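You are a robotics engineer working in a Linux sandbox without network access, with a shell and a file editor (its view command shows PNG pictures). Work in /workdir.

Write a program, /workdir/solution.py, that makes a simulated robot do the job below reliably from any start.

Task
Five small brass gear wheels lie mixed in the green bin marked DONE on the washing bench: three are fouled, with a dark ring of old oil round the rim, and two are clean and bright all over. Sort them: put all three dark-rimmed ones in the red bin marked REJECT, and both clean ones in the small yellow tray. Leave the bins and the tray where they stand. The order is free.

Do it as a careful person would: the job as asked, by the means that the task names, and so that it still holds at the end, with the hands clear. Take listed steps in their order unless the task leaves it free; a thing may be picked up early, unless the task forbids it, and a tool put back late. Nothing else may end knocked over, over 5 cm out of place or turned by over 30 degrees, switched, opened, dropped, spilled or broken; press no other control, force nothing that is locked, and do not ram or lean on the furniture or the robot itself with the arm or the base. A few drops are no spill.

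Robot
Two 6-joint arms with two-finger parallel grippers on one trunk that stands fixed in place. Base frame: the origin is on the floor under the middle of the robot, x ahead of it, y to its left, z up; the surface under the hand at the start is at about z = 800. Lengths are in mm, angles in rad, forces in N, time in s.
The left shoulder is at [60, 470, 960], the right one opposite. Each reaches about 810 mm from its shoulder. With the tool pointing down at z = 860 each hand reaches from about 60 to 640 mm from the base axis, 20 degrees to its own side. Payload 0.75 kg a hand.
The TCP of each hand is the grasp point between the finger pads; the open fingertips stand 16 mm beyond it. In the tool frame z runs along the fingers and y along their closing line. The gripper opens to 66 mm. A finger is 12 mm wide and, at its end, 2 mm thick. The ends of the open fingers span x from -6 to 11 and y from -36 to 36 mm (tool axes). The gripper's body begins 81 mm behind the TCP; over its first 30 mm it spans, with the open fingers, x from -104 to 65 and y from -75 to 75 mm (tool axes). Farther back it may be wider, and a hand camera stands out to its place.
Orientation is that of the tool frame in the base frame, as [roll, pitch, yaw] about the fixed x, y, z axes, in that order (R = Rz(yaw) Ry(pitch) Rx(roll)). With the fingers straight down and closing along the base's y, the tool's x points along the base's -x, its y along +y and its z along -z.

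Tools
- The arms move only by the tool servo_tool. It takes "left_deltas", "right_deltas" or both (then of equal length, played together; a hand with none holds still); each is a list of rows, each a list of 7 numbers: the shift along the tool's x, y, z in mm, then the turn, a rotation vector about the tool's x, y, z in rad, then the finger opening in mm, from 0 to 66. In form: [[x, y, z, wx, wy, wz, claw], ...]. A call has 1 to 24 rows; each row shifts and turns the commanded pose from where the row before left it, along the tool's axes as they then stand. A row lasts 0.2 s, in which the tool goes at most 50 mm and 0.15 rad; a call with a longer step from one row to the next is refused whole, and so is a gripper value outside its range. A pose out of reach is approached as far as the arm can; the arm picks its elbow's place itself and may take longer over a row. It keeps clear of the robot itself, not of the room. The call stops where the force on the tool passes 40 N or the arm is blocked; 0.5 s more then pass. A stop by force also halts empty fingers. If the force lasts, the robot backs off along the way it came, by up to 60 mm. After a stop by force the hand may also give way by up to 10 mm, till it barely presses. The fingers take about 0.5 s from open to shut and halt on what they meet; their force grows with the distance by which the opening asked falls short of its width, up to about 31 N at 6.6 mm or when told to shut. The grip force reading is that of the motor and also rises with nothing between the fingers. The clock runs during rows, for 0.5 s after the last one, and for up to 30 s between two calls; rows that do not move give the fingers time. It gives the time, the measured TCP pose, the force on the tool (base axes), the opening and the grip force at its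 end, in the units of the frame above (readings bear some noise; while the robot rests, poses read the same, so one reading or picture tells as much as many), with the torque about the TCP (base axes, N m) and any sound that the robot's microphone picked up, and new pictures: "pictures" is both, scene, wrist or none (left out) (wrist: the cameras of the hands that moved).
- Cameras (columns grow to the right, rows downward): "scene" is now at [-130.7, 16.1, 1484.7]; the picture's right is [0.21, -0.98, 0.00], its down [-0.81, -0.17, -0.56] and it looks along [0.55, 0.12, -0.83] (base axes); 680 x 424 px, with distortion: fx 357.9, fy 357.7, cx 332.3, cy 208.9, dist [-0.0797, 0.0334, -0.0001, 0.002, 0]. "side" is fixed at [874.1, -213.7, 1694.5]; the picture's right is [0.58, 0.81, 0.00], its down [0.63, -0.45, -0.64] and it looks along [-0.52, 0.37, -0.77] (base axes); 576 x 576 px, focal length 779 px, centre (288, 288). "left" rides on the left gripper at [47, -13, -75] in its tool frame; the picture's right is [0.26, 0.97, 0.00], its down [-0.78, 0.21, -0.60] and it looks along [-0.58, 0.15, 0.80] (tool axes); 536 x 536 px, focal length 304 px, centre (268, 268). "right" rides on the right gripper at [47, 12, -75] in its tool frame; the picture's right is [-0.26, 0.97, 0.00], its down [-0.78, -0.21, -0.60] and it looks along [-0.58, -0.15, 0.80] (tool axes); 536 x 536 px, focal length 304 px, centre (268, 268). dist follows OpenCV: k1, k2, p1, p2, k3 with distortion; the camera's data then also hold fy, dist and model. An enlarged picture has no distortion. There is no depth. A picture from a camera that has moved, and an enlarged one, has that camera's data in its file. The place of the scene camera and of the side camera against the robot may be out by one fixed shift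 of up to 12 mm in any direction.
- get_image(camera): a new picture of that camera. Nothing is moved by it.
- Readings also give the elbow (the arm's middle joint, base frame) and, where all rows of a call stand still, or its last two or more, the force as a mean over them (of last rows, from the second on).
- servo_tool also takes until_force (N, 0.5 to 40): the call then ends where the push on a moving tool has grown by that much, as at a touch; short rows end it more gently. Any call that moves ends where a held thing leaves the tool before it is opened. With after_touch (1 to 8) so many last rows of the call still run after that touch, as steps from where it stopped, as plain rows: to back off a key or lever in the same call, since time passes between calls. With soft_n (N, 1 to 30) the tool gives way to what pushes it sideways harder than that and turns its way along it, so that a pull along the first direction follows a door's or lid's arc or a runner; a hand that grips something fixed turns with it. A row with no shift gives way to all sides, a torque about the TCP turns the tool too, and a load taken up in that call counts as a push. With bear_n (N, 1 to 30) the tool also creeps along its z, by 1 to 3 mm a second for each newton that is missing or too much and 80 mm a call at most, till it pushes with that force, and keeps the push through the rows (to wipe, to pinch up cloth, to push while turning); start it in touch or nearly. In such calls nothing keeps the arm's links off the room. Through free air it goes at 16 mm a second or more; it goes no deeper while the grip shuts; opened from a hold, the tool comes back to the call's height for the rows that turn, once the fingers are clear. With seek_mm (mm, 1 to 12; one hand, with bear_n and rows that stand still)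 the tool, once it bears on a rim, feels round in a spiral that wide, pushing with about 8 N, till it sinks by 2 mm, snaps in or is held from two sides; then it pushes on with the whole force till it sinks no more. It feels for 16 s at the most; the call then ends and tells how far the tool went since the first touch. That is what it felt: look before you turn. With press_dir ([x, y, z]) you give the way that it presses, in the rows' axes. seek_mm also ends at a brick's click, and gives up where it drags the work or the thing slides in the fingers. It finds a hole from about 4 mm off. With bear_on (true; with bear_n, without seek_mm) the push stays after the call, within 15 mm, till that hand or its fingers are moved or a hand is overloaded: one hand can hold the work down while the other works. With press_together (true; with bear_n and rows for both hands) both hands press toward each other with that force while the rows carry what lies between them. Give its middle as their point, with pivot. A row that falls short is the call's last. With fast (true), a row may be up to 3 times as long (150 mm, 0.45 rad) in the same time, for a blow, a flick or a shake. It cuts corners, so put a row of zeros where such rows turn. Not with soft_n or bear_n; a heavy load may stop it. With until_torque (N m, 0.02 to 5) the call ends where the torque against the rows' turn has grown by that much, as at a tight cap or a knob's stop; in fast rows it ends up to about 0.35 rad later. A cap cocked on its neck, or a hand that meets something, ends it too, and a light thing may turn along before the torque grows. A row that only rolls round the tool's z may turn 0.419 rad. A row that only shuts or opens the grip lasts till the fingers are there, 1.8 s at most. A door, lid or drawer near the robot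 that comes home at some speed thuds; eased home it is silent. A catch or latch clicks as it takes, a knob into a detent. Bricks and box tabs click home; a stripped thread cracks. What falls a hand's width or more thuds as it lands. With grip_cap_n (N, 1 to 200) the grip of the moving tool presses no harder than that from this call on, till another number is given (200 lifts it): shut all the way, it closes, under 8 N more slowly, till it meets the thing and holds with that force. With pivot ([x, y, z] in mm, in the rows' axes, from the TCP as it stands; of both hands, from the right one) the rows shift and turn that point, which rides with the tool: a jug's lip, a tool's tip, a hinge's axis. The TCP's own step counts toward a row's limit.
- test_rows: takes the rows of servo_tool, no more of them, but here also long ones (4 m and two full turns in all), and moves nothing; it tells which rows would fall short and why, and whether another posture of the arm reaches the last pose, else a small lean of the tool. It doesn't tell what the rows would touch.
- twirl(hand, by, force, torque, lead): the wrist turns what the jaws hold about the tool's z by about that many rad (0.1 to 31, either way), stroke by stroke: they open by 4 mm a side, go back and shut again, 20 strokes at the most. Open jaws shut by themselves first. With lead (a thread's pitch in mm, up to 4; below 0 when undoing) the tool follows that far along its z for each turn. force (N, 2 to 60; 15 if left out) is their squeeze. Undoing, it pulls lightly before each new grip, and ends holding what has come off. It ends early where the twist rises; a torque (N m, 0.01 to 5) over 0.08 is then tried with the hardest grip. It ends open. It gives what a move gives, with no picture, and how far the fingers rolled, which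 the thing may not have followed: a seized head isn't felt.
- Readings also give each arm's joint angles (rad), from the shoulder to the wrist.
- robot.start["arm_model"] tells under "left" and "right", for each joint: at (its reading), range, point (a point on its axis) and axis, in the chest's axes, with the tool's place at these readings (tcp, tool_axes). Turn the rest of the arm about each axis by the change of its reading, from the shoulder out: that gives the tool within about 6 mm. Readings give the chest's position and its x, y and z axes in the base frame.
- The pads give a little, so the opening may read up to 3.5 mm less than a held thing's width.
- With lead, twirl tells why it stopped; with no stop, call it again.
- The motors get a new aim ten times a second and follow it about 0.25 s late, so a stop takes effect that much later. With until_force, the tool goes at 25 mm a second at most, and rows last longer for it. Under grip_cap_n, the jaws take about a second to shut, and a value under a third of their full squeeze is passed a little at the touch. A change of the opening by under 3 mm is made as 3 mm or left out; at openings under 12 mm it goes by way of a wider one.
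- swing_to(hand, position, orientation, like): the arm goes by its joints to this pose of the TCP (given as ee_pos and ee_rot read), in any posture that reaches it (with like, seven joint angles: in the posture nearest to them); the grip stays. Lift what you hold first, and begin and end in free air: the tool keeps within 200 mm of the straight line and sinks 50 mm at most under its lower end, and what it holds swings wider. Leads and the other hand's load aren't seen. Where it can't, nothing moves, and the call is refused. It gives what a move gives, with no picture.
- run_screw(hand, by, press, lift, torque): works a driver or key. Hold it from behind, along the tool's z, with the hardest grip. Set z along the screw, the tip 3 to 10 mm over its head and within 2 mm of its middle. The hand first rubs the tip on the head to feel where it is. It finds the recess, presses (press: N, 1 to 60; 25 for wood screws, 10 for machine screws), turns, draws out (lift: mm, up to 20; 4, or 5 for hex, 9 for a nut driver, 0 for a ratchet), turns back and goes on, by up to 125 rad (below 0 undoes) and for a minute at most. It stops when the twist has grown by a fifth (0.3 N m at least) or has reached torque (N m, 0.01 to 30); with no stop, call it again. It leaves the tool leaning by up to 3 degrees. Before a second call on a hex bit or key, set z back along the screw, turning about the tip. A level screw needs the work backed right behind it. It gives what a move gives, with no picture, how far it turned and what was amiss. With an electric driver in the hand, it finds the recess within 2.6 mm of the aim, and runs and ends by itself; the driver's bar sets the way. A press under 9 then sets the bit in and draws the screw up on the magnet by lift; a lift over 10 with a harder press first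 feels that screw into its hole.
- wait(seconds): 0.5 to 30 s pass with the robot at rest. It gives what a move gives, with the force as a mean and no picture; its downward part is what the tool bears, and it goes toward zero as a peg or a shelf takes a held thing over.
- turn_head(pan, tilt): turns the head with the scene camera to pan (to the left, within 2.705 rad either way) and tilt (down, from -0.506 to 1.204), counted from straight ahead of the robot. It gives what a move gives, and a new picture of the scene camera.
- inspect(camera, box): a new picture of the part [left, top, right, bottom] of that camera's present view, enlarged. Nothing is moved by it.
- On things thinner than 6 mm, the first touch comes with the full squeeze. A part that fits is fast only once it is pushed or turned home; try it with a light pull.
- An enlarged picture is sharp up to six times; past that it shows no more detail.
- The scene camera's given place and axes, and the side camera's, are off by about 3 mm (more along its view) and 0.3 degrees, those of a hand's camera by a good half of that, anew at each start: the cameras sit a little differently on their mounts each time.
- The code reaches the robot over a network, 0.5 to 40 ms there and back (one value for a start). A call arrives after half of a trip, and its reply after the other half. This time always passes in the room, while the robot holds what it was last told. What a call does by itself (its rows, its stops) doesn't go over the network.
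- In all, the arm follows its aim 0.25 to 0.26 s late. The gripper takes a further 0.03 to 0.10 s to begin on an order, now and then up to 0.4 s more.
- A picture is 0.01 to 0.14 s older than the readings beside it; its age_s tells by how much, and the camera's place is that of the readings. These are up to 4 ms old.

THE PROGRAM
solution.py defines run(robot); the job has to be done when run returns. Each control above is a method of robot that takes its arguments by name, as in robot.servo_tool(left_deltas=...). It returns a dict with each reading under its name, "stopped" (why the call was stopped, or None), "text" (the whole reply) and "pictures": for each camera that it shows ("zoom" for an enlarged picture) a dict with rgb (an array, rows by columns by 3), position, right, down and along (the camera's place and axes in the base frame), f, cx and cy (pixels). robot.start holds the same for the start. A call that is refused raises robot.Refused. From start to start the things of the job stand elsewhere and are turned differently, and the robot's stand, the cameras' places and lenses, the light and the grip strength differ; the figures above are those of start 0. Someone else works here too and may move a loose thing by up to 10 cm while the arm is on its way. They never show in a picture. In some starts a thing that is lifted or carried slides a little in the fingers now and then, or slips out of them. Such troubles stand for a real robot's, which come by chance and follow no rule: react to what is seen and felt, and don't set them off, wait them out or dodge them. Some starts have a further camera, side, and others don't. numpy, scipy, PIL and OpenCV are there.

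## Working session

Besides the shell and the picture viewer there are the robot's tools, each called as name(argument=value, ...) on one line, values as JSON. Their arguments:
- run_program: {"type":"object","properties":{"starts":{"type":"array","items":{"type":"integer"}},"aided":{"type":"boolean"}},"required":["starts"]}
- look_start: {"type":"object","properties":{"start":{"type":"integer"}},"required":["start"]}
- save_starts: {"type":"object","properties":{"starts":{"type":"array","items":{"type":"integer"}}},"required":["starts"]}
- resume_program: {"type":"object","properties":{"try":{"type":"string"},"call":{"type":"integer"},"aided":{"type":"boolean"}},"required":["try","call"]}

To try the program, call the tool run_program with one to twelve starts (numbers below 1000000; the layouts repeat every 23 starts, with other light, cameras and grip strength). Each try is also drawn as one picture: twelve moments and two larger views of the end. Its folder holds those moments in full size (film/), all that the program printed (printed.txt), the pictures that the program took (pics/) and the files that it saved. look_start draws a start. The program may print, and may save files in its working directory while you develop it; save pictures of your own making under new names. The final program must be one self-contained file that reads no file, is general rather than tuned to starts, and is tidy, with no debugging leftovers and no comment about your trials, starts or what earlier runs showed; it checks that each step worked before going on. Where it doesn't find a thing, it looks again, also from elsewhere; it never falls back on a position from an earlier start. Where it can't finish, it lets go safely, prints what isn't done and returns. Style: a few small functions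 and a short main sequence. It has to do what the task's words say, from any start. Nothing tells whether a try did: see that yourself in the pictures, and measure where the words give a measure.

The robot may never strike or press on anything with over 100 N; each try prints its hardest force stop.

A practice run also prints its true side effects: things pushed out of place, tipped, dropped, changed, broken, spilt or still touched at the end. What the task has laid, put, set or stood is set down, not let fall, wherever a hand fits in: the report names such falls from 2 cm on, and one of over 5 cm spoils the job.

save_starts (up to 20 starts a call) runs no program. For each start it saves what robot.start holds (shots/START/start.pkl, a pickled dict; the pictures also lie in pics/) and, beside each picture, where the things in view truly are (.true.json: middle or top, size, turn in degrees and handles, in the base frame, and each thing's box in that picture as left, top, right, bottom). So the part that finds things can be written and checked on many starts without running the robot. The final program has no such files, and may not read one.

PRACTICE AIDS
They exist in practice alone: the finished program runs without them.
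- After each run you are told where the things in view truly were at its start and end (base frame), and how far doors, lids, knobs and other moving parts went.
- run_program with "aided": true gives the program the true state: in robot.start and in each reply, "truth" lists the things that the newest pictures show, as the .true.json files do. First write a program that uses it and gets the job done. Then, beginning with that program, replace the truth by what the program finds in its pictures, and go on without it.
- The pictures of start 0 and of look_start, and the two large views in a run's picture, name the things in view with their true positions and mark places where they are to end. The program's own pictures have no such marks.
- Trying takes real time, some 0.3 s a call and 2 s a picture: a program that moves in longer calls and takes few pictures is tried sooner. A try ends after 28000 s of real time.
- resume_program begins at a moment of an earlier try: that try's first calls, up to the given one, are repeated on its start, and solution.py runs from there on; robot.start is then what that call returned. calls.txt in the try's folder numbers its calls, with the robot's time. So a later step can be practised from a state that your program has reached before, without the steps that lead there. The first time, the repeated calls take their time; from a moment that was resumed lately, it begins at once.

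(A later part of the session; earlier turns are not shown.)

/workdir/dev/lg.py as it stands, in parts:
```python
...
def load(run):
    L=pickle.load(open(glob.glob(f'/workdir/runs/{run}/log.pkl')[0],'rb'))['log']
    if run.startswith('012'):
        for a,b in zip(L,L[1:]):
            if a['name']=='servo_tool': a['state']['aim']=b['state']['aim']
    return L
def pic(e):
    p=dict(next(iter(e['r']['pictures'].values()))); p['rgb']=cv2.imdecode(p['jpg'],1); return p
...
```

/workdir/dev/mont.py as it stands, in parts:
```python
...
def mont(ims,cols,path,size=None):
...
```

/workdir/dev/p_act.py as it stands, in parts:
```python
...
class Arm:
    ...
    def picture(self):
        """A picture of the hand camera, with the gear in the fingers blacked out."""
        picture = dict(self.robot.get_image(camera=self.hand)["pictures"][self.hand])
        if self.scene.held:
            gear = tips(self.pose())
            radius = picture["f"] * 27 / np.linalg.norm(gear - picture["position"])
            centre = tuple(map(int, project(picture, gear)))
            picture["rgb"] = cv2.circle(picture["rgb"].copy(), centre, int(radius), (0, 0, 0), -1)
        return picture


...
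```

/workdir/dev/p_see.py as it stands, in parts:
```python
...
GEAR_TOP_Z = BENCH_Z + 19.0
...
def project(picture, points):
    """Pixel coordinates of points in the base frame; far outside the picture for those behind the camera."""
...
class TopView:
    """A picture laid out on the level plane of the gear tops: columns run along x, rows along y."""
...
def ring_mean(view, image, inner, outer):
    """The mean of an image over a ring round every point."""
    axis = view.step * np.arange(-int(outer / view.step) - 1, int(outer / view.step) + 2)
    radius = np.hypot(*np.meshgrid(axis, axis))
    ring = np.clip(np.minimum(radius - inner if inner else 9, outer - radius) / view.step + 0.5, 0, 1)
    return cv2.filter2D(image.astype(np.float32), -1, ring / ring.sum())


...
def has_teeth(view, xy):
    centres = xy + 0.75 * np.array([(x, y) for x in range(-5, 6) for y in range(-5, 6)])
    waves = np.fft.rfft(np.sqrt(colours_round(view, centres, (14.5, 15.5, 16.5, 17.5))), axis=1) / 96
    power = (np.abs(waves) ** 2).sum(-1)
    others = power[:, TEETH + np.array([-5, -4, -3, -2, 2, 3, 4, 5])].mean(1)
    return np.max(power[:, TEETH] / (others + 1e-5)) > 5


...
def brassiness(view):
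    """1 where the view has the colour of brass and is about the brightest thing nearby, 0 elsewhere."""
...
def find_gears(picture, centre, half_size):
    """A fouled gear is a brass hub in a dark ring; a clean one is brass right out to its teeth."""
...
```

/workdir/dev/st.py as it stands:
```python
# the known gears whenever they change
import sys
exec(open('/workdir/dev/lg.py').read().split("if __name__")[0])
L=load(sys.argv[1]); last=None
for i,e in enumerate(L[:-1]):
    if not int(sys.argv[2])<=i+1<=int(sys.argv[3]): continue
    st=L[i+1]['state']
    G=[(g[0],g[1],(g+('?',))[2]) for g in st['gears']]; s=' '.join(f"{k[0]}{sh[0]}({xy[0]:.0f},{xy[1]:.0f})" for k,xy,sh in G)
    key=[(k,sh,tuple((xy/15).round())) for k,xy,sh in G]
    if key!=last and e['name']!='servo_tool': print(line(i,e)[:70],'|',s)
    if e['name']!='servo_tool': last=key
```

run_program(starts=[43,46,57,58,59,60], aided=true)

```text
start 43: the program ran to its end; ended at 405 s after 276 calls; force stops 0; side effects: none; picture: runs/013_start43/film.png
truly, at the start (base frame, mm): oily pinion middle [455.0, 62.0, 812.0], turned 90.0 degrees; inspection reject bin top [470.0, 293.0, 804.0], turned 72.0 degrees; oily pinion middle [405.0, 92.0, 812.0], turned 90.0 degrees; oily pinion middle [505.0, 32.0, 812.0], turned 90.0 degrees; brass pinion middle [405.0, 32.0, 812.0], turned 90.0 degrees; first kit tray top [420.0, -158.0, 803.0], turned -180.0 degrees; brass pinion middle [505.0, 92.0, 812.0], turned 90.0 degrees; kit tray middle [420.0, -158.0, 820.0], turned 179.0 degrees; parts bin middle [455.0, 62.0, 845.0], turned -90.0 degrees; parts bin middle [470.0, 293.0, 835.0], turned 72.0 degrees; wash button middle [692.0, 195.0, 962.0], slid to -0.0 (shut 0.0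, open 4.0); ultrasonic cleaner power switch middle [686.0, 80.0, 957.0], turned to 0.0 degrees (shut 0.0, open 90.0); drying cabinet door middle [628.0, -311.0, 1000.0], turned to 0.0 degrees (shut 0.0, open 110.0); wash time dial middle [686.0, 140.0, 882.0], turned to 0.0 degrees (shut 0.0, open 60.0)
truly, at the end (base frame, mm): oily pinion middle [467.0, 286.0, 812.0], turned 96.0 degrees; inspection reject bin top [470.0, 293.0, 804.0], turned 72.0 degrees; oily pinion middle [426.0, 303.0, 812.0], turned 159.0 degrees; oily pinion middle [473.0, 328.0, 812.0], turned -75.0 degrees; brass pinion middle [414.0, -146.0, 811.0], turned 65.0 degrees; first kit tray top [418.0, -161.0, 803.0], turned -179.0 degrees; brass pinion middle [420.0, -188.0, 811.0], turned -32.0 degrees; drying heat dial middle [637.0, -555.0, 1025.0], turned to 0.0 degrees (shut 0.0, open 120.0); drying cabinet power switch middle [636.0, -665.0, 1025.0], turned to 0.0 degrees (shut 0.0, open 90.0); sponge middle [430.0, -880.0, 816.0]
truly, parts that move: wash button slides from 0 (shut) to 4 (open) mm: -0 at the start, -0 to -0 on the way, -0 at the end; ultrasonic cleaner power switch turns from 0 (shut) to 90 (open) degrees: 0 at the start, 0 to 0 on the way, 0 at the end; drying cabinet door turns from 0 (shut) to 110 (open) degrees: 0 at the start, 0 to 0 on the way, 0 at the end; wash time dial turns from 0 (shut) to 60 (open) degrees: 0 at the start, 0 to 0 on the way, 0 at the end; drying heat dial turns from 0 (shut) to 120 (open) degrees: 0 at the start, 0 to 0 on the way, 0 at the end; drying cabinet power switch turns from 0 (shut) to 90 (open) degrees: 0 at the start, 0 to 0 on the way, 0 at the end; washing bench first drawer slides from 0 (shut) to 331 (open) mm: 0 at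 the start, 0 to 0 on the way, 0 at the end; cleaner lid turns from 0 (shut) to 100 (open) degrees: -0 at the start, -0 to -0 on the way, -0 at the end
6 left fouled [457.  77.] -> red 
   DROP at [453. 150. 949.] 19
Trouble: the gear slipped out of the left hand.
61 left fouled [404.  94.] -> red 
   STOP call 80 stopped in row 9 (left hand): the held thing left the tool; the commanded pose is now the measured one
Trouble: the gear slipped out of the left hand.
86 left fouled [385.  87.] -> red 
   DROP at [410. 149. 947.] 97
Trouble: the gear slipped out of the left hand.
104 left fouled [501.  30.] -> red 
   DROP at [482. 154. 962.] 117
Trouble: the gear slipped out of the left hand.
124 left fouled [439.  76.] -> red 
   STOP call 133 stopped in row 7 (left hand): the held thing left the tool; the commanded pose is now the measured one
Trouble: the gear slipped out of the left hand.
139 left fouled [436.  81.] -> red 
160 left fouled [405. 128.] -> red 
183 right clean [403.  31.] -> yellow 
   STOP call 194 stopped in row 9 (right hand): the held thing left the tool; the commanded pose is now the measured one
Trouble: the gear slipped out of the right hand.
200 right clean [403.  18.] -> yellow 
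223 left fouled [480. 138.] -> red 
248 right clean [503.  90.] -> yellow 
Done: 3 of 3 fouled gears are in the red box.
Done: 2 of 2 clean gears are in the yellow box.

start 46: the program ran to its end; ended at 757 s after 509 calls; force stops 0; side effects: none; picture: runs/013_start46/film.png
truly, at the start (base frame, mm): oily pinion middle [455.0, 131.0, 812.0], turned 90.0 degrees; inspection reject bin top [452.0, 396.0, 804.0], turned 132.0 degrees; oily pinion middle [405.0, 161.0, 812.0], turned 90.0 degrees; oily pinion middle [505.0, 101.0, 812.0], turned 90.0 degrees; brass pinion middle [405.0, 101.0, 812.0], turned 90.0 degrees; first kit tray top [411.0, -170.0, 803.0], turned -11.0 degrees; brass pinion middle [505.0, 161.0, 812.0], turned 90.0 degrees; kit tray middle [411.0, -170.0, 820.0], turned -13.0 degrees; parts bin middle [455.0, 131.0, 845.0], turned -90.0 degrees; parts bin middle [452.0, 396.0, 835.0], turned 132.0 degrees; wash button middle [692.0, 195.0, 962.0], slid to -0.0 (shut 0.0, open 4.0); drying cabinet door middle [628.0, -311.0, 1000.0], turned to 0.0 degrees (shut 0.0, open 110.0); ultrasonic cleaner power switch middle [686.0, 80.0, 957.0], turned to 0.0 degrees (shut 0.0, open 90.0)
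truly, at the end (base frame, mm): oily pinion middle [514.0, 266.0, 818.0], turned 151.0 degrees; inspection reject bin top [452.0, 396.0, 804.0], turned 132.0 degrees; oily pinion middle [449.0, 392.0, 812.0], turned 116.0 degrees; oily pinion middle [484.0, 429.0, 812.0], turned 135.0 degrees; brass pinion middle [409.0, -158.0, 811.0], turned 76.0 degrees; first kit tray top [411.0, -170.0, 803.0], turned -11.0 degrees; brass pinion middle [411.0, -196.0, 811.0], turned 71.0 degrees; parts bin middle [452.0, 396.0, 835.0], turned 132.0 degrees; drying heat dial middle [636.0, -555.0, 1025.0], turned to 0.0 degrees (shut 0.0, open 120.0); drying cabinet power switch middle [636.0, -665.0, 1025.0], turned to 0.0 degrees (shut 0.0, open 90.0); sponge middle [430.0, -880.0, 816.0]
truly, parts that move: wash button slides from 0 (shut) to 4 (open) mm: -0 at the start, -0 to -0 on the way, -0 at the end; drying cabinet door turns from 0 (shut) to 110 (open) degrees: 0 at the start, 0 to 0 on the way, 0 at the end; ultrasonic cleaner power switch turns from 0 (shut) to 90 (open) degrees: 0 at the start, 0 to 0 on the way, 0 at the end; drying heat dial turns from 0 (shut) to 120 (open) degrees: 0 at the start, 0 to 0 on the way, 0 at the end; drying cabinet power switch turns from 0 (shut) to 90 (open) degrees: 0 at the start, 0 to 0 on the way, 0 at the end; wash time dial turns from 0 (shut) to 60 (open) degrees: 0 at the start, 0 to 0 on the way, 0 at the end; washing bench first drawer slides from 0 (shut) to 331 (open) mm: 0 at the start, 0 to 0 on the way, 0 at the end; cleaner lid turns from 0 (shut) to 100 (open) degrees: -0 at the start, -0 to -0 on the way, -0 at the end
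 the gear slipped out of the left hand.
98 left fouled [401. 154.] -> red 
   DROP at [410. 207. 947.] 111
Trouble: the gear slipped out of the left hand.
153 left fouled [410. 191.] -> red 
   DROP at [416. 209. 945.] 166
Trouble: the gear slipped out of the left hand.
208 left fouled [414. 196.] -> red 
231 right clean [401.  93.] -> yellow 
255 left fouled [554. 114.] -> red 
280 left clean [502. 154.] -> green [381. -48.]
Trouble: the left hand has no room to get there.
Trouble: the left hand has no room to get there.
311 left clean [401.  94.] -> green [392. -36.]
334 right clean [388. -45.] -> yellow 
401 left fouled [533. 245.] -> red 
Trouble: something is in the way of the left hand.
433 left fouled [549. 249.] -> red 
Trouble: the left hand has no room to get there.
437 left fouled [549. 249.] -> red 
Trouble: the left hand has no room to get there.
441 left fouled [549. 249.] -> red 
Trouble: the left hand has no room to get there.
445 left fouled [549. 249.] -> red 
Trouble: the left hand has no room to get there.
449 left fouled [549. 249.] -> red 
Trouble: the left hand has no room to get there.
453 left fouled [549. 249.] -> red 
Trouble: the left hand has no room to get there.
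457 left fouled [549. 249.] -> red 
Trouble: the left hand has no room to get there.
461 left fouled [549. 249.] -> red 
Trouble: the left hand has no room to get there.
465 left fouled [549. 249.] -> red 
Trouble: the left hand has no room to get there.
469 left fouled [549. 249.] -> red 
Trouble: the left hand has no room to get there.
473 left fouled [549. 249.] -> red 
Trouble: the left hand has no room to get there.
477 left fouled [549. 249.] -> red 
Trouble: the left hand has no room to get there.
481 left fouled [549. 249.] -> red 
Trouble: the left hand has no room to get there.
485 left fouled [549. 249.] -> red 
Trouble: the left hand has no room to get there.
489 left fouled [549. 249.] -> red 
Trouble: the left hand has no room to get there.
493 left fouled [549. 249.] -> red 
Trouble: the left hand has no room to get there.
497 left fouled [549. 249.] -> red 
Trouble: the left hand has no room to get there.
501 left fouled [549. 249.] -> red 
Trouble: the left hand has no room to get there.
505 left fouled [549. 249.] -> red 
Trouble: the left hand has no room to get there.
509 left fouled [549. 249.] -> red 
Trouble: the left hand has no room to get there.
Not done: 2 of 3 fouled gears are in the red box.
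Done: 2 of 2 clean gears are in the yellow box.

start 57: the program ran to its end; ended at 349 s after 231 calls; force stops 0; side effects: none; picture: runs/013_start57/film.png
truly, at the start (base frame, mm): oily pinion middle [405.0, 91.0, 812.0], turned 90.0 degrees; inspection reject bin top [434.0, 398.0, 804.0], turned -7.0 degrees; oily pinion middle [355.0, 121.0, 812.0], turned 90.0 degrees; oily pinion middle [455.0, 61.0, 812.0], turned 90.0 degrees; brass pinion middle [355.0, 61.0, 812.0], turned 90.0 degrees; first kit tray top [466.0, -147.0, 803.0], turned -162.0 degrees; brass pinion middle [455.0, 121.0, 812.0], turned 90.0 degrees; parts bin middle [434.0, 398.0, 835.0], turned -7.0 degrees; parts bin middle [405.0, 91.0, 845.0], turned -90.0 degrees; wash button middle [642.0, 195.0, 962.0], slid to -0.0 (shut 0.0, open 4.0); kit tray middle [466.0, -147.0, 820.0], turned -163.0 degrees; ultrasonic cleaner power switch middle [636.0, 80.0, 957.0], turned to 0.0 degrees (shut 0.0, open 90.0); wash time dial middle [636.0, 140.0, 882.0], turned to 0.0 degrees (shut 0.0, open 60.0); cleaner lid middle [688.0, 390.0, 953.0], turned to -0.0 degrees (shut 0.0, open 100.0); drying cabinet door middle [578.0, -311.0, 1000.0], turned to 0.0 degrees (shut 0.0, open 110.0); washing bench first drawer middle [448.0, 120.0, 676.0], slid to 0.0 (shut 0.0, open 331.0)
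truly, at the end (base frame, mm): oily pinion middle [443.0, 341.0, 812.0], turned -174.0 degrees; inspection reject bin top [434.0, 398.0, 804.0], turned -7.0 degrees; oily pinion middle [428.0, 378.0, 812.0], turned 97.0 degrees; oily pinion middle [432.0, 452.0, 812.0], turned 175.0 degrees; brass pinion middle [448.0, -137.0, 811.0], turned 4.0 degrees; first kit tray top [465.0, -148.0, 803.0], turned -162.0 degrees; brass pinion middle [482.0, -165.0, 811.0], turned -70.0 degrees; drying heat dial middle [586.0, -555.0, 1025.0], turned to 0.0 degrees (shut 0.0, open 120.0); drying cabinet power switch middle [586.0, -665.0, 1025.0], turned to 0.0 degrees (shut 0.0, open 90.0); parts bin middle [434.0, 398.0, 835.0], turned -7.0 degrees; sponge middle [380.0, -880.0, 816.0]; side panel middle [455.0, 890.0, 815.0], turned -90.0 degrees
truly, parts that move: wash button slides from 0 (shut) to 4 (open) mm: -0 at the start, -0 to -0 on the way, -0 at the end; ultrasonic cleaner power switch turns from 0 (shut) to 90 (open) degrees: 0 at the start, 0 to 0 on the way, 0 at the end; wash time dial turns from 0 (shut) to 60 (open) degrees: 0 at the start, 0 to 0 on the way, 0 at the end; cleaner lid turns from 0 (shut) to 100 (open) degrees: -0 at the start, -0 to -0 on the way, -0 at the end; drying cabinet door turns from 0 (shut) to 110 (open) degrees: 0 at the start, 0 to 0 on the way, 0 at the end; washing bench first drawer slides from 0 (shut) to 331 (open) mm: 0 at the start, 0 to 0 on the way, 0 at the end; drying heat dial turns from 0 (shut) to 120 (open) degrees: 0 at the start, 0 to 0 on the way, 0 at the end; drying cabinet power switch turns from 0 (shut) to 90 (open) degrees: 0 at the start, 0 to 0 on the way, 0 at the end
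6 left fouled [411.  95.] -> red 
   DROP at [425. 184. 946.] 18
Trouble: the gear slipped out of the left hand.
25 left fouled [366. 131.] -> red 
   DROP at [399. 250. 949.] 37
Trouble: the gear slipped out of the left hand.
44 left fouled [399. 247.] -> red 
   DROP at [425. 342. 957.] 64
Trouble: the gear slipped out of the left hand.
71 left fouled [464.  71.] -> red 
   DROP at [422. 179. 947.] 84
Trouble: the gear slipped out of the left hand.
91 left fouled [415. 171.] -> red 
113 left fouled [418. 123.] -> red 
136 right clean [362.  71.] -> yellow 
162 left clean [468. 133.] -> green [348.  60.]
184 right clean [362.  71.] -> yellow 
   STOP call 196 stopped in row 7 (right hand): the held thing left the tool; the commanded pose is now the measured one
Trouble: the gear slipped out of the right hand.
202 right clean [346.  76.] -> yellow 
Done: 3 of 3 fouled gears are in the red box.
Done: 2 of 2 clean gears are in the yellow box.

start 58: the program ran to its end; ended at 274 s after 185 calls; force stops 0; side effects: none; picture: runs/013_start58/film.png
truly, at the start (base frame, mm): oily pinion middle [455.0, 154.0, 812.0], turned 90.0 degrees; inspection reject bin top [411.0, 397.0, 804.0], turned 113.0 degrees; oily pinion middle [405.0, 184.0, 812.0], turned 90.0 degrees; oily pinion middle [505.0, 124.0, 812.0], turned 90.0 degrees; brass pinion middle [405.0, 124.0, 812.0], turned 90.0 degrees; first kit tray top [364.0, -48.0, 803.0], turned 67.0 degrees; brass pinion middle [505.0, 184.0, 812.0], turned 90.0 degrees; kit tray middle [364.0, -48.0, 820.0], turned 65.0 degrees; parts bin middle [455.0, 154.0, 845.0], turned -90.0 degrees; parts bin middle [411.0, 397.0, 835.0], turned 113.0 degrees; wash button middle [692.0, 195.0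, 962.0], slid to -0.0 (shut 0.0, open 4.0); ultrasonic cleaner power switch middle [686.0, 80.0, 957.0], turned to 0.0 degrees (shut 0.0, open 90.0); washing bench first drawer middle [498.0, 120.0, 676.0], slid to 0.0 (shut 0.0, open 331.0)
truly, at the end (base frame, mm): oily pinion middle [455.0, 402.0, 812.0], turned 59.0 degrees; inspection reject bin top [411.0, 397.0, 804.0], turned 113.0 degrees; oily pinion middle [404.0, 346.0, 812.0], turned 98.0 degrees; oily pinion middle [400.0, 412.0, 812.0], turned -95.0 degrees; brass pinion middle [376.0, -54.0, 811.0], turned 117.0 degrees; first kit tray top [363.0, -46.0, 803.0], turned 67.0 degrees; brass pinion middle [345.0, -30.0, 811.0], turned 32.0 degrees; parts bin middle [411.0, 397.0, 835.0], turned 113.0 degrees; sponge middle [430.0, -880.0, 816.0]; drying cabinet power switch middle [636.0, -665.0, 1025.0], turned to 0.0 degrees (shut 0.0, open 90.0); drying heat dial middle [636.0, -555.0, 1025.0], turned to 0.0 degrees (shut 0.0, open 120.0)
truly, parts that move: wash button slides from 0 (shut) to 4 (open) mm: -0 at the start, -0 to -0 on the way, -0 at the end; ultrasonic cleaner power switch turns from 0 (shut) to 90 (open) degrees: 0 at the start, 0 to 0 on the way, 0 at the end; washing bench first drawer slides from 0 (shut) to 331 (open) mm: 0 at the start, 0 to 0 on the way, 0 at the end; drying heat dial turns from 0 (shut) to 120 (open) degrees: 0 at the start, 0 to 0 on the way, 0 at the end; drying cabinet power switch turns from 0 (shut) to 90 (open) degrees: 0 at the start, 0 to 0 on the way, 0 at the end; wash time dial turns from 0 (shut) to 60 (open) degrees: 0 at the start, 0 to 0 on the way, 0 at the end; cleaner lid turns from 0 (shut) to 100 (open) degrees: -0 at the start,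 -0 to -0 on the way, -0 at the end; drying cabinet door turns from 0 (shut) to 110 (open) degrees: 0 at the start, 0 to 0 on the way, 0 at the end
6 left fouled [453. 154.] -> red 
   DROP at [440. 227. 946.] 20
Trouble: the gear slipped out of the left hand.
27 left fouled [408. 178.] -> red 
   DROP at [406. 346. 950.] 39
Trouble: the gear slipped out of the left hand.
46 left fouled [441. 218.] -> red 
   DROP at [440. 226. 946.] 60
Trouble: the gear slipped out of the left hand.
67 left fouled [509. 118.] -> red 
   DROP at [465. 236. 958.] 80
Trouble: the gear slipped out of the left hand.
87 left clean [406. 117.] -> yellow 
108 left fouled [495. 204.] -> red 
130 left fouled [446. 225.] -> red 
153 left clean [517. 170.] -> yellow 
Trouble: the clean gear isn't where it was.
160 left clean [518. 171.] -> yellow 
Done: 3 of 3 fouled gears are in the red box.
Done: 2 of 2 clean gears are in the yellow box.

start 59: the program ran to its end; ended at 538 s after 321 calls; force stops 0; side effects: none; picture: runs/013_start59/film.png
truly, at the start (base frame, mm): oily pinion middle [505.0, -64.0, 812.0], turned 90.0 degrees; inspection reject bin top [460.0, 202.0, 804.0], turned -15.0 degrees; oily pinion middle [455.0, -34.0, 812.0], turned 90.0 degrees; oily pinion middle [555.0, -94.0, 812.0], turned 90.0 degrees; brass pinion middle [455.0, -94.0, 812.0], turned 90.0 degrees; first kit tray top [525.0, -343.0, 803.0], turned 156.0 degrees; brass pinion middle [555.0, -34.0, 812.0], turned 90.0 degrees; parts bin middle [505.0, -64.0, 845.0], turned -90.0 degrees; parts bin middle [460.0, 202.0, 835.0], turned -15.0 degrees; kit tray middle [525.0, -343.0, 820.0], turned 154.0 degrees; drying cabinet door middle [678.0, -261.0, 1000.0], turned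 to 0.0 degrees (shut 0.0, open 110.0)
truly, at the end (base frame, mm): oily pinion middle [464.0, 241.0, 812.0], turned 171.0 degrees; inspection reject bin top [459.0, 203.0, 804.0], turned -15.0 degrees; oily pinion middle [454.0, 202.0, 812.0], turned 74.0 degrees; oily pinion middle [473.0, 147.0, 812.0], turned 108.0 degrees; brass pinion middle [527.0, -351.0, 811.0], turned -137.0 degrees; first kit tray top [519.0, -353.0, 803.0], turned 162.0 degrees; brass pinion middle [490.0, -360.0, 811.0], turned 13.0 degrees; sponge middle [480.0, -830.0, 816.0]; kit tray middle [519.0, -353.0, 820.0], turned 161.0 degrees; drying cabinet power switch middle [686.0, -615.0, 1025.0], turned to 0.0 degrees (shut 0.0, open 90.0)
truly, parts that move: drying cabinet door turns from 0 (shut) to 110 (open) degrees: 0 at the start, 0 to 0 on the way, -0 at the end; ultrasonic cleaner power switch turns from 0 (shut) to 90 (open) degrees: 0 at the start, 0 to 0 on the way, 0 at the end; washing bench first drawer slides from 0 (shut) to 331 (open) mm: 0 at the start, 0 to 0 on the way, 0 at the end; wash time dial turns from 0 (shut) to 60 (open) degrees: 0 at the start, 0 to 0 on the way, 0 at the end; drying heat dial turns from 0 (shut) to 120 (open) degrees: 0 at the start, 0 to 0 on the way, 0 at the end; drying cabinet power switch turns from 0 (shut) to 90 (open) degrees: 0 at the start, 0 to 0 on the way, 0 at the end; wash button slides from 0 (shut) to 4 (open) mm: -0 at the start, -0 to -0 on the way, -0 at the end; washing bench second drawer slides from 0 (shut) to 331 (open) mm: 0 at the start, 0 to 0 on the way, 0 at the end
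6 right clean [459. -99.] -> yellow 
   DROP at [ 476. -151.  943.] 17
Trouble: the gear slipped out of the right hand.
24 right clean [ 474. -135.] -> yellow 
   DROP at [ 509. -262.  943.] 36
Trouble: the gear slipped out of the right hand.
45 right clean [ 513. -208.] -> yellow 
   DROP at [ 519. -252.  960.] 59
Trouble: the gear slipped out of the right hand.
66 right clean [558. -33.] -> yellow 
Trouble: the right hand missed the gear.
82 right clean [ 518. -257.] -> yellow 
   DROP at [ 528. -345.  940.] 95
Trouble: the gear slipped out of the right hand.
102 left fouled [461. -33.] -> red 
124 right fouled [507. -70.] -> green [438. -36.]
146 left fouled [433. -45.] -> red 
170 right fouled [562. -88.] -> green [449. -36.]
195 left fouled [433. -49.] -> red 
220 right clean [512.   9.] -> yellow 
Trouble: the clean gear isn't where it was.
228 right clean [512.   9.] -> yellow 
Trouble: the clean gear isn't where it was.
235 right clean [513.   9.] -> yellow 
Trouble: the place keeps changing.
Trouble: the place keeps changing.
290 right clean [463. -21.] -> yellow 
Done: 3 of 3 fouled gears are in the red box.
Done: 2 of 2 clean gears are in the yellow box.

start 60: the program ran to its end; ended at 399 s after 275 calls; force stops 0; side effects: none; picture: runs/013_start60/film.png
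truly, at the start (base frame, mm): oily pinion middle [455.0, 163.0, 812.0], turned 90.0 degrees; inspection reject bin top [475.0, 436.0, 804.0], turned -153.0 degrees; oily pinion middle [405.0, 193.0, 812.0], turned 90.0 degrees; oily pinion middle [505.0, 133.0, 812.0], turned 90.0 degrees; brass pinion middle [405.0, 133.0, 812.0], turned 90.0 degrees; first kit tray top [363.0, -49.0, 803.0], turned 126.0 degrees; brass pinion middle [505.0, 193.0, 812.0], turned 90.0 degrees; drying heat dial middle [636.0, -555.0, 1025.0], turned to 0.0 degrees (shut 0.0, open 120.0); drying cabinet door middle [628.0, -311.0, 1000.0], turned to 0.0 degrees (shut 0.0, open 110.0); parts bin middle [475.0, 436.0, 835.0], turned -153.0 degrees; parts bin middle [455.0, 163.0, 845.0], turned -90.0 degrees; cleaner lid middle [738.0, 390.0, 953.0], turned to -0.0 degrees (shut 0.0, open 100.0); wash button middle [692.0, 195.0, 962.0], slid to -0.0 (shut 0.0, open 4.0)
truly, at the end (base frame, mm): oily pinion middle [476.0, 444.0, 812.0], turned 97.0 degrees; inspection reject bin top [471.0, 446.0, 804.0], turned -156.0 degrees; oily pinion middle [484.0, 381.0, 812.0], turned 116.0 degrees; oily pinion middle [452.0, 485.0, 812.0], turned -37.0 degrees; brass pinion middle [348.0, -45.0, 811.0], turned 98.0 degrees; first kit tray top [360.0, -47.0, 803.0], turned 124.0 degrees; brass pinion middle [381.0, -73.0, 811.0], turned -21.0 degrees; parts bin middle [471.0, 446.0, 835.0], turned -156.0 degrees; drying cabinet power switch middle [636.0, -665.0, 1025.0], turned to 0.0 degrees (shut 0.0, open 90.0); drying heat dial middle [636.0, -555.0, 1025.0], turned to 0.0 degrees (shut 0.0, open 120.0); sponge middle [430.0, -880.0, 816.0]
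truly, parts that move: drying heat dial turns from 0 (shut) to 120 (open) degrees: 0 at the start, 0 to 0 on the way, 0 at the end; drying cabinet door turns from 0 (shut) to 110 (open) degrees: 0 at the start, 0 to 0 on the way, 0 at the end; cleaner lid turns from 0 (shut) to 100 (open) degrees: -0 at the start, -0 to -0 on the way, -0 at the end; wash button slides from 0 (shut) to 4 (open) mm: -0 at the start, -0 to -0 on the way, -0 at the end; drying cabinet power switch turns from 0 (shut) to 90 (open) degrees: 0 at the start, 0 to 0 on the way, 0 at the end; wash time dial turns from 0 (shut) to 60 (open) degrees: 0 at the start, 0 to 0 on the way, 0 at the end; ultrasonic cleaner power switch turns from 0 (shut) to 90 (open) degrees: 0 at the start, 0 to 0 on the way, 0 at the end; washing bench first drawer slides from 0 (shut) to 331 (open) mm: 0 at the start, 0 to 0 on the way, 0 at the end
6 left fouled [463. 172.] -> red 
   DROP at [450. 242. 949.] 27
Trouble: the gear slipped out of the left hand.
34 left fouled [400. 191.] -> red 
   DROP at [432. 304. 947.] 54
Trouble: the gear slipped out of the left hand.
66 left fouled [498. 131.] -> red 
   DROP at [485. 257. 957.] 89
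Trouble: the gear slipped out of the left hand.
96 left fouled [444. 235.] -> red 
   DROP at [445. 249. 945.] 108
Trouble: the gear slipped out of the left hand.
115 left fouled [434. 225.] -> red 
138 left clean [398. 131.] -> yellow 
158 left clean [489. 201.] -> yellow 
   STOP call 169 stopped in row 7 (left hand): the held thing left the tool; the commanded pose is now the measured one
Trouble: the gear slipped out of the left hand.
175 left clean [475. 180.] -> yellow 
203 left fouled [470. 305.] -> red 
226 left fouled [432. 304.] -> red 
Trouble: the fouled gear isn't where it was.
233 left fouled [425. 304.] -> red 
Trouble: the fouled gear isn't where it was.
240 left fouled [425. 304.] -> red 
Done: 3 of 3 fouled gears are in the red box.
Done: 2 of 2 clean gears are in the yellow box.
```

```bash
cd /workdir && cat dev/show.py; python3 dev/lg.py 013_start59 218 295 | grep -v 'take_stock\|park' | cut -c1-170; python3 dev/st.py 013_start59 218 295 | cut -c1-170
```

```text
import sys
exec(open('/workdir/dev/lg.py').read().split("if __name__")[0])
L=load(sys.argv[1]); ims=[]
for a in sys.argv[3:]:
    i=int(a)-1
    while not L[i]['r']['pictures']: i+=1
    im=pic(L[i])['rgb']; k=int(sys.argv[2])/im.shape[0]; im=cv2.resize(im,None,fx=k,fy=k,interpolation=cv2.INTER_AREA)
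    cv2.putText(im,str(i+1),(3,16),0,0.6,(255,0,255),2); ims.append(im)
mont(ims,max(1,1500//max(i.shape[1] for i in ims)),'/workdir/pics/a.png')
218 l put_down/put_down/rise n10 aim[465. 155. 958.] [  8.  -5. -35.] s502 err[-19.  14. -17.] F[-1.  1. -8.] 9 w41.6
219 l put_down/put_down/set_opening n3 aim[465. 155. 958.] [  8.  -5. -35.] s502 err[-18.  14. -13.] F[10. -6. -2.] 11 w65.6
220 get_image put_down/put_down/look/look_at_box/picture
222 r pick_up/hover/travel n18 aim[512.   9. 958.] [ 2. 37. 91.] s532 err[  -7. -103.    0.] F[-20. -12.  -4.] 24 w51.2
223 get_image pick_up/hover/look/look_at_gears/picture
229 r pick_up/hover/travel n18 aim[512.   9. 958.] [ 3. 37. 89.] s527 err[ -14. -103.    3.] F[-18. -11.  -4.] 22 w51.2
230 get_image pick_up/hover/look/look_at_gears/picture
236 r pick_up/hover/travel n18 aim[513.   9. 958.] [ 2. 37. 91.] s533 err[  -7. -104.    2.] F[-20. -12.  -3.] 23 w51.2
237 get_image pick_up/hover/look/look_at_gears/picture
238 r pick_up n7 aim[513.   9. 854.] [ 2. 37. 90.] s557 err[ -7. -26.   0.] F[-19. -15.   2.] 25 w51.2
239 get_image pick_up/look/look_at_gears/picture
240 r pick_up n3 aim[513.   9. 833.] [ 2. 37. 90.] s565 err[-4. -8.  1.] F[-21. -17.   3.] 27 w51.2
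241 get_image pick_up/look/look_at_gears/picture
242 r pick_up/lower n3 aim[516.  11. 810.] [ 2. 37. 90.] s571 err[-3. -2.  1.] F[-22. -19.   5.] 29 w51.2
243 r pick_up/lower n1 aim[515.  11. 816.] [ 2. 37. 90.] s571 err[-2. -1. -5.] F[-3. -2.  1.] 4 w51.2
244 r pick_up/lower n1 aim[514.  11. 821.] [ 2. 37. 90.] s570 err[ -1.  -1. -10.] F[ 9.  6. -1.] 11 w50.8
245 get_image pick_up/picture
246 r pick_up/set_opening n3 aim[514.  11. 821.] [ 2. 37. 90.] s570 err[ -2.  -0. -10.] F[3. 3. 0.] 4 w34.0
247 r hover/travel/rise n8 aim[514.  11. 958.] [ 2. 37. 90.] s534 err[ -9. -97. -23.] F[16. 12. -5.] 21 w34.0
248 r put_down/hover/travel n24 aim[ 522. -320.  958.] [ -2. -13. -69.] s565 err[ 4. 36. -0.] F[0. 1. 3.] 3 w34.0
249 r put_down/hover/travel n5 aim[ 523. -383.  958.] [ -3. -23. -99.] s565 err[ 5. 61.  1.] F[-15.  -7.  -3.] 17 w34.0
250 turn_head put_down/put_down/hover/scene_picture
251 get_image put_down/hover/look/look_at_box/picture
252 r put_down/hover/travel n24 aim[ 507. -363.  958.] [-9. -8. 61.] s564 err[19. 21. -1.] F[-26.  -8.  -7.] 28 w34.0
253 r put_down/hover/travel n15 aim[ 498. -350.  958.] [-13.   2. 160.] s564 err[28. -4. -1.] F[-27.  -4.  -9.] 28 w34.0
254 turn_head put_down/put_down/hover/scene_picture
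255 get_image put_down/hover/look/look_at_box/picture
256 r put_down/hover/travel n24 aim[ 488. -374.  958.] [ -5. -15.   0.] s532 err[  9.  36. -14.] F[ 6.  2. -5.] 7 w34.0
257 r put_down/hover/travel n15 aim[ 528. -389.  958.] [  0. -26. -98.] s556 err[-2. 66. -1.] F[-18. -10.  -5.] 22 w34.0
258 turn_head put_down/put_down/hover/scene_picture
259 get_image put_down/hover/look/look_at_box/picture
260 r put_down/hover/travel n24 aim[ 510. -366.  958.] [ -9. -10.  60.] s564 err[19. 24. -1.] F[-26.  -8.  -8.] 28 w34.0
261 r put_down/hover/travel n16 aim[ 499. -351.  958.] [-13.   2. 165.] s565 err[29. -2. -1.] F[-19.  -4.  -6.] 20 w34.0
262 turn_head put_down/put_down/hover/scene_picture
263 get_image put_down/hover/look/look_at_box/picture
264 r put_down/hover/travel n24 aim[ 466. -370.  958.] [-9. -9.  7.] s525 err[ 22.  20. -14.] F[22.  5.  0.] 22 w34.0
265 r put_down/hover/travel n18 aim[ 513. -385.  958.] [  -6.  -16. -111.] s559 err[14. 39.  1.] F[-9. -4. -0.] 10 w34.0
266 turn_head put_down/put_down/hover/scene_picture
267 get_image put_down/hover/look/look_at_box/picture
268 r put_down/hover/travel n24 aim[ 482. -362.  958.] [-11.  -6.  47.] s545 err[22. 15. -0.] F[-24.  -6.  -7.] 26 w34.0
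269 r put_down/hover/travel n17 aim[ 498. -347.  958.] [-13.   1. 158.] s565 err[28. -2. -2.] F[-28.  -6.  -8.] 29 w34.0
270 turn_head put_down/put_down/hover/scene_picture
271 get_image put_down/hover/look/look_at_box/picture
272 r put_down/hover/travel n24 aim[ 474. -371.  958.] [-8. -8. -3.] s523 err[ 17.  17. -15.] F[ 9.  2. -4.] 10 w34.0
273 r put_down/hover/travel n16 aim[ 520. -387.  958.] [  -4.  -14. -110.] s550 err[10. 32. -2.] F[12.  3.  5.] 14 w34.0
274 turn_head put_down/put_down/hover/scene_picture
275 get_image put_down/hover/look/look_at_box/picture
276 r put_down/hover/travel n24 aim[ 484. -357.  958.] [-11.   1.  52.] s543 err[24. -1. -0.] F[-24.  -4.  -8.] 26 w34.0
277 r put_down/hover/travel n15 aim[ 490. -338.  958.] [-14.  11. 151.] s553 err[ 31. -26.  -3.] F[1. 0. 1.] 2 w34.0
278 turn_head put_down/put_down/hover/scene_picture
279 get_image put_down/hover/look/look_at_box/picture
280 r put_down/hover/travel n10 aim[456. -33. 958.] [-0. 20. 92.] s546 err[ -4. -50.  -1.] F[-18. -15.  -6.] 24 w34.0
281 turn_head put_down/put_down/hover/scene_picture
282 get_image put_down/hover/look/look_at_gears/picture
283 r put_down/put_down n7 aim[457. -28. 858.] [ 1. 20. 90.] s542 err[ -2. -15.   4.] F[-2. -3.  3.] 5 w34.0
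284 get_image put_down/put_down/look/look_at_gears/picture
285 r put_down/put_down/lower n5 aim[458. -26. 808.] [ 1. 20. 90.] s546 err[-3. -2. 10.] F[-15. -15.   9.] 23 w34.0
286 r put_down/put_down/lower n1 aim[460. -27. 804.] [ 1. 20. 90.] s546 err[-3.  1. 14.] F[-15. -14.  12.] 24 w34.0
287 r put_down/put_down/set_opening n3 aim[460. -27. 804.] [ 1. 20. 90.] s546 err[-4.  1. 15.] F[-9. -8. -2.] 13 w42.0
288 r put_down/put_down/rise n9 aim[460. -27. 958.] [ 1. 20. 90.] s548 err[ -8. -49. -20.] F[-2. -0. -9.] 9 w42.0
289 r put_down/put_down/set_opening n3 aim[460. -27. 958.] [ 1. 20. 90.] s548 err[ -7. -48. -16.] F[-0.  0. -6.] 6 w66.0
290 get_image put_down/put_down/look/look_at_gears/picture
291 r pick_up/hover/travel n5 aim[463. -21. 958.] [ 6. 13. 65.] s559 err[-17. -34.   2.] F[-18. -20.  -6.] 27 w50.8
292 get_image pick_up/hover/look/look_at_gears/picture
293 r pick_up n7 aim[466. -17. 854.] [ 7. 15. 65.] s551 err[-6. -8.  7.] F[5. 4. 6.] 9 w50.8
294 get_image pick_up/look/look_at_gears/picture
295 r pick_up/lower n1 aim[462. -17. 854.] [ 7. 15. 65.] s548 err[-5. -8.  2.] F[8. 6. 4.] 11 w50.8
220 get_image put_down/put_down/look/look_at_box/picture | ct(512,9) ct(529,-348) fr(451,193) fr(461,232) fr(471,136)
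223 get_image pick_up/hover/look/look_at_gears/picture | ct(529,-348) fr(451,193) fr(461,232) fr(471,136)
225 turn_head take_stock/survey/scene_picture | ct(529,-347) fr(454,204) fr(464,243) fr(473,147)
228 inspect take_stock/survey/zoom_on | ct(530,-348) fr(457,203) fr(467,242) fr(476,148) ct(512,9)
230 get_image pick_up/hover/look/look_at_gears/picture | ct(530,-348) fr(457,203) fr(467,242) fr(476,148)
232 turn_head take_stock/survey/scene_picture | ct(530,-349) fr(457,202) fr(467,242) fr(476,148)
235 inspect take_stock/survey/zoom_on | ct(530,-348) fr(457,203) fr(468,242) fr(477,148) ct(513,9)
250 turn_head put_down/put_down/hover/scene_picture | ct(529,-348) fr(457,203) fr(468,242) fr(477,148)
251 get_image put_down/hover/look/look_at_box/picture | ct(535,-355) fr(457,203) fr(468,242) fr(477,148)
254 turn_head put_down/put_down/hover/scene_picture | ct(531,-351) fr(457,203) fr(468,242) fr(477,148)
255 get_image put_down/hover/look/look_at_box/picture | ct(528,-354) fr(457,203) fr(468,242) fr(477,148)
258 turn_head put_down/put_down/hover/scene_picture | ct(528,-349) fr(457,203) fr(468,242) fr(477,148)
259 get_image put_down/hover/look/look_at_box/picture | ct(535,-354) fr(457,203) fr(468,242) fr(477,148)
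262 turn_head put_down/put_down/hover/scene_picture | ct(531,-352) fr(457,203) fr(468,242) fr(477,148)
263 get_image put_down/hover/look/look_at_box/picture | ct(529,-354) fr(457,203) fr(468,242) fr(477,148)
266 turn_head put_down/put_down/hover/scene_picture | ct(528,-350) fr(457,203) fr(468,242) fr(477,148)
267 get_image put_down/hover/look/look_at_box/picture | ct(533,-355) fr(457,203) fr(468,242) fr(477,148)
270 turn_head put_down/put_down/hover/scene_picture | ct(532,-351) fr(457,203) fr(468,242) fr(477,148)
271 get_image put_down/hover/look/look_at_box/picture | ct(529,-353) fr(457,203) fr(468,242) fr(477,148)
274 turn_head put_down/put_down/hover/scene_picture | ct(530,-349) fr(457,203) fr(468,242) fr(477,148)
275 get_image put_down/hover/look/look_at_box/picture | ct(533,-355) fr(457,203) fr(468,242) fr(477,148)
278 turn_head put_down/put_down/hover/scene_picture | ct(530,-354) fr(457,203) fr(468,242) fr(477,148)
290 get_image put_down/put_down/look/look_at_gears/picture | ct(527,-355) fr(457,203) fr(468,242) fr(477,148) ct(463,-21)
```

```bash
cd /workdir && cat > dev/crop.py <<'EOF'
# crops round the aimed-at gear: run:call ...
import sys
exec(open('/workdir/dev/lg.py').read().split("if __name__")[0])
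ims=[]
for a in sys.argv[1:]:
    run,call=a.split(':'); L=load(run.replace('_','_start')); i=int(call)-1
    e=L[i]; p=pic(e); h=e['args']['camera']; aim=e['state']['aim'][h]
    u,v=project(p,np.r_[aim[:2],GEAR_TOP_Z]).astype(int); r=int(304*70/np.linalg.norm(np.r_[aim[:2],GEAR_TOP_Z]-p['position']))
    im=cv2.copyMakeBorder(p['rgb'],400,400,400,400,0)[v+400-r:v+400+r,u+400-r:u+400+r]
    im=cv2.resize(im,(300,300),interpolation=cv2.INTER_CUBIC); cv2.putText(im,a,(3,16),0,0.6,(255,0,255),2); ims.append(im)
    print(a,np.degrees(aim[3:]).round(),aim[:3].round(),[(g.kind,g.shows,(g.xy-aim[:2]).round()) for g in find_gears(p,aim[:2],40)])
mont(ims,4,'/workdir/pics/a.png')
EOF
python3 dev/lg.py 013_start58 154 164 | grep get_im;  python3 dev/lg.py 013_start60 226 244 | grep get_im; python3 dev/crop.py 013_59:223 013_59:230 013_59:237 013_58:155 013_58:162 013_60:228 013_60:235 013_60:242
```

```text
155 get_image pick_up/hover/look/look_at_gears/picture
162 get_image pick_up/hover/look/look_at_gears/picture
164 get_image pick_up/look/look_at_gears/picture
226 get_image put_down/put_down/look/look_at_box/picture
228 get_image pick_up/hover/look/look_at_gears/picture
235 get_image pick_up/hover/look/look_at_gears/picture
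242 get_image pick_up/hover/look/look_at_gears/picture
013_59:223 [ 2. 37. 91.] [512.   9. 958.] [('clean', 'lump', array([ -2., -10.]))]
013_59:230 [ 3. 37. 89.] [512.   9. 958.] [('clean', 'lump', array([-2., -9.]))]
013_59:237 [ 2. 37. 91.] [513.   9. 958.] [('clean', 'lump', array([ -2., -10.]))]
013_58:155 [17. 16. 55.] [517. 170. 958.] [('clean', 'lump', array([ -8., -10.]))]
013_58:162 [  13.   11. -149.] [518. 171. 958.] [('clean', 'teeth', array([ 4., -1.]))]
013_60:228 [   2.  -10. -117.] [432. 304. 958.] [('fouled', 'lump', array([ 5., -6.]))]
013_60:235 [ -11.  -10. -117.] [425. 304. 958.] [('fouled', 'lump', array([11., -9.]))]
013_60:242 [-10.  -8.  64.] [425. 304. 958.] [('fouled', 'ring', array([ 10., -10.]))]
```

View /workdir/pics/a.png

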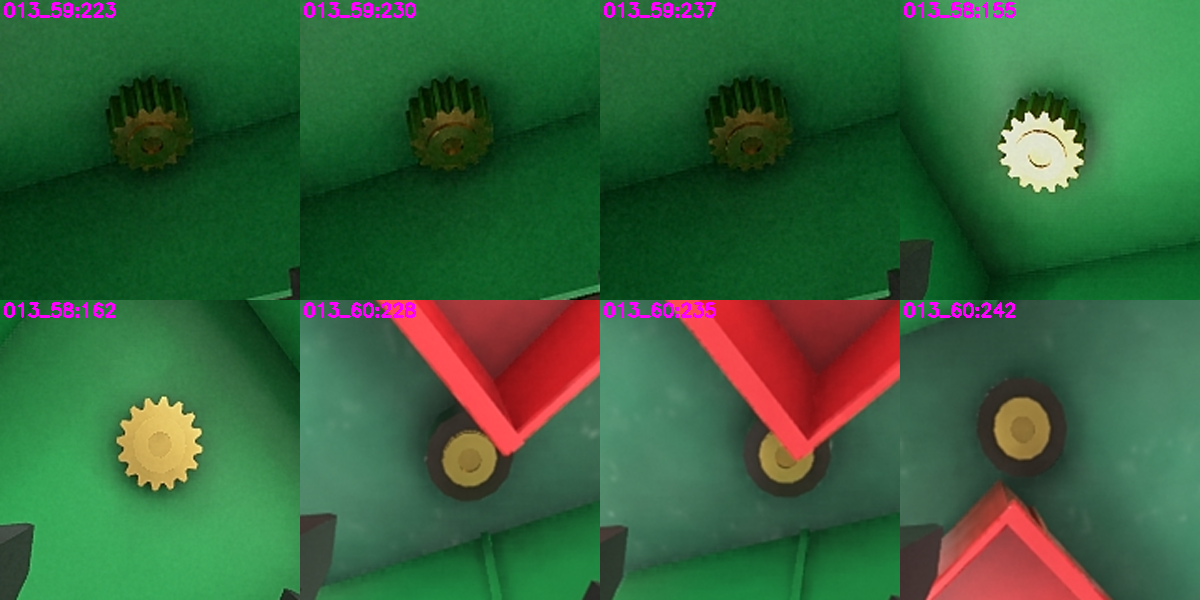

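```bash
cd /workdir && cat > /tmp/d.py <<'EOF'
exec(open('/workdir/dev/lg.py').read().split("if __name__")[0])
L=load('013_start58'); e=L[154]; p=pic(e); aim=e['state']['aim']['left']
view=TopView(p,aim[:2],50,0.75); brass=brassiness(view)
face = ring_mean(view, brass, 0, 16) - ring_mean(view, brass, 17, 22)
r,c=np.unravel_index(face.argmax(),face.shape); xy=view.origin+view.step*np.array([c,r])
print(face.max(), ring_mean(view, brass, 11.5, 14.5)[r,c], has_teeth(view,xy), xy-aim[:2], view.rgb[r,c-8]*255, view.rgb[r,c-20]*255)
mont([cv2.resize((view.rgb*255).astype(np.uint8),None,fx=3,fy=3),cv2.resize(np.repeat((brass*255).astype(np.uint8)[...,None],3,2),None,fx=3,fy=3)],2,'/workdir/pics/a.png')
np.set_printoptions(precision=2)
print((view.rgb[r,c-24:c+24:3]*255).astype(int).tolist())
EOF
python3 /tmp/d.py
```

```text
0.50080484 0.8021458 True [4.  1.8] [225.1 228.6 205.1] [225.9 228.8 179.4]
[[80, 97, 52], [227, 229, 182], [223, 226, 173], [225, 225, 167], [219, 213, 167], [224, 227, 203], [224, 228, 204], [223, 226, 193], [223, 226, 189], [222, 224, 177], [226, 227, 171], [197, 193, 146], [224, 226, 200], [224, 227, 201], [224, 227, 199], [220, 225, 187]]
```

```bash
cd /workdir && python3 dev/lg.py 013_start46 278 312 | grep -v 'take_stock\|park' | cut -c1-150; python3 dev/st.py 013_start46 270 312 | cut -c1-170; python3 - <<'EOF'
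exec(open('/workdir/dev/lg.py').read().split("if __name__")[0])
L=load('013_start46')
for i in (280,292,296): print(L[i]['state']['boxes'], L[i]['state']['back'], L[i]['state']['offset'])
EOF
```

```text
278 l put_down/put_down/rise n9 aim[484. 432. 958.] [   8.    7. -133.] s434 err[-20. -15. -10.] F[ 3.  1. -9.] 9 w41.9
279 l put_down/put_down/set_opening n3 aim[484. 432. 958.] [   8.    7. -133.] s434 err[-20. -15.  -9.] F[ 2.  0. -8.] 8 w66.1
280 get_image put_down/put_down/look/look_at_box/picture
281 l pick_up/hover/travel n24 aim[499. 199. 958.] [12. 14. 24.] s547 err[-29. -34.   5.] F[-13.  16.  -4.] 21 w50.9
282 l pick_up/hover/travel n5 aim[502. 154. 958.] [16. 14. 54.] s565 err[-36. -31.   7.] F[-9. 12. -1.] 15 w50.9
283 get_image pick_up/hover/look/look_at_gears/picture
284 l pick_up n7 aim[502. 154. 854.] [13. 16. 54.] s552 err[ -4. -12.  11.] F[ 2. -2.  5.] 6 w50.9
285 get_image pick_up/look/look_at_gears/picture
286 l pick_up/lower n1 aim[496. 156. 854.] [13. 16. 54.] s546 err[-5. -7. -5.] F[ 14. -12.   0.] 19 w50.9
287 l pick_up/lower n5 aim[501. 156. 808.] [13. 16. 54.] s544 err[ 2. -4.  9.] F[ 1. -1.  5.] 5 w50.9
288 l pick_up/lower n1 aim[499. 159. 805.] [13. 16. 54.] s540 err[ 2. -4.  5.] F[ 13. -15.   6.] 21 w50.9
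289 l pick_up/lower n1 aim[500. 160. 809.] [13. 16. 54.] s540 err[ 1. -4.  1.] F[ 4. -6.  2.] 7 w50.9
290 get_image pick_up/picture
291 l pick_up/set_opening n3 aim[500. 160. 809.] [13. 16. 54.] s540 err[ 1. -3.  2.] F[-7.  4.  0.] 8 w34.2
292 l hover/travel/rise n9 aim[500. 160. 958.] [15. 15. 54.] s565 err[-33. -37. -15.] F[ 17. -17.  -2.] 24 w34.2
293 l put_down/hover/travel n9 aim[380. -48. 958.] [31.  0. -1.] s564 err[-76.   2.   6.] F[-6. 23. -5.] 24 w34.2
294 turn_head put_down/put_down/hover/scene_picture
295 get_image put_down/hover/look/look_at_gears/picture
296 l put_down/hover/travel n23 aim[483. 100. 958.] [  -2.  -12. -148.] s565 err[ 7. 27.  6.] F[-5.  3.  0.] 5 w34.2
297 turn_head put_down/put_down/hover/scene_picture
298 get_image put_down/hover/look/look_at_gears/picture
299 l put_down/hover/travel n4 aim[398. 111. 958.] [  -9.   -8. -142.] s542 err[ 27.  19. -13.] F[ 19. -14.  -1.] 23 w34.2
300 turn_head put_down/put_down/hover/scene_picture
301 get_image put_down/hover/look/look_at_gears/picture
302 l put_down/put_down n7 aim[408. 112. 858.] [  -7.   -7. -137.] s513 err[9. 4. 9.] F[ 2. -1.  4.] 5 w34.2
303 get_image put_down/put_down/look/look_at_gears/picture
304 l put_down/put_down/lower n1 aim[404. 113. 858.] [  -7.   -7. -137.] s509 err[8. 3. 3.] F[ 7. -5.  1.] 9 w34.2
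305 l put_down/put_down/lower n5 aim[404. 112. 807.] [  -7.   -7. -137.] s501 err[ 5. -2. 14.] F[2. 0. 8.] 9 w34.2
306 l put_down/put_down/lower n1 aim[402. 113. 799.] [  -7.   -7. -137.] s498 err[ 9. -3. 18.] F[ 5. -1. 12.] 14 w34.2
307 l put_down/put_down/lower n1 aim[399. 114. 795.] [  -7.   -7. -137.] s495 err[12. -3. 20.] F[13. -7. 15.] 21 w34.0
308 l put_down/put_down/set_opening n3 aim[399. 114. 795.] [  -7.   -7. -137.] s495 err[11. -3. 18.] F[12. -6. 15.] 20 w41.9
309 l put_down/put_down/rise n10 aim[399. 114. 958.] [  -7.   -7. -137.] s536 err[ 18.  13. -13.] F[-1. -1. -8.] 8 w42.1
310 l put_down/put_down/set_opening n3 aim[399. 114. 958.] [  -7.   -7. -137.] s536 err[ 18.  13. -11.] F[ 7. -7. -4.] 10 w66.1
311 get_image put_down/put_down/look/look_at_gears/picture
312 l pick_up/hover/travel n12 aim[401.  94. 958.] [  0.  -1. -65.] s544 err[-0.  4. -1.] F[-5.  7. -3.] 9 w50.9
270 get_image put_down/hover/look/look_at_box/picture | ct(502,154) fr(449,383) ct(410,-166)
280 get_image put_down/put_down/look/look_at_box/picture | ct(502,154) fr(448,382) ct(410,-166) fr(484,420)
290 get_image pick_up/picture | ct(501,158) fr(448,382) ct(410,-166) fr(484,420)
294 turn_head put_down/put_down/hover/scene_picture | fr(448,382) ct(410,-166) fr(484,420)
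295 get_image put_down/hover/look/look_at_gears/picture | fr(448,382) ct(393,-165) fr(484,420)
311 get_image put_down/put_down/look/look_at_gears/picture | fr(448,383) ct(392,-164) fr(484,420) ct(401,94)
{'green': (np.float64(451.0539205045109), np.float64(124.17099842110169), np.float64(4.71238898038469)), 'red': (np.float64(451.12866817155754), np.float64(385.9672686230249), np.float64(2.2929938779914947)), 'yellow': (np.float64(411.4471531728696), np.float64(-175.64298176833296), np.float64(-0.21666666666666667))} 568.6612645597304 [-8.9 -5.7]
{'green': (np.float64(450.88196023145997), np.float64(124.08868925743438), np.float64(4.71238898038469)), 'red': (np.float64(450.9567078985066), np.float64(385.88495945935756), np.float64(2.2929938779914947)), 'yellow': (np.float64(411.27519289981865), np.float64(-175.72529093200026), np.float64(-0.21666666666666667))} 568.4893042866795 [-9.1 -5.8]
{'green': (np.float64(536.5739436619718), np.float64(122.32120500782469), np.float64(1.5624629934615633)), 'red': (np.float64(450.9567078985066), np.float64(385.88495945935756), np.float64(2.2929938779914947)), 'yellow': (np.float64(411.27519289981865), np.float64(-175.72529093200026), np.float64(-0.21666666666666667))} 568.4893042866795 [-9.1 -5.8]
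```

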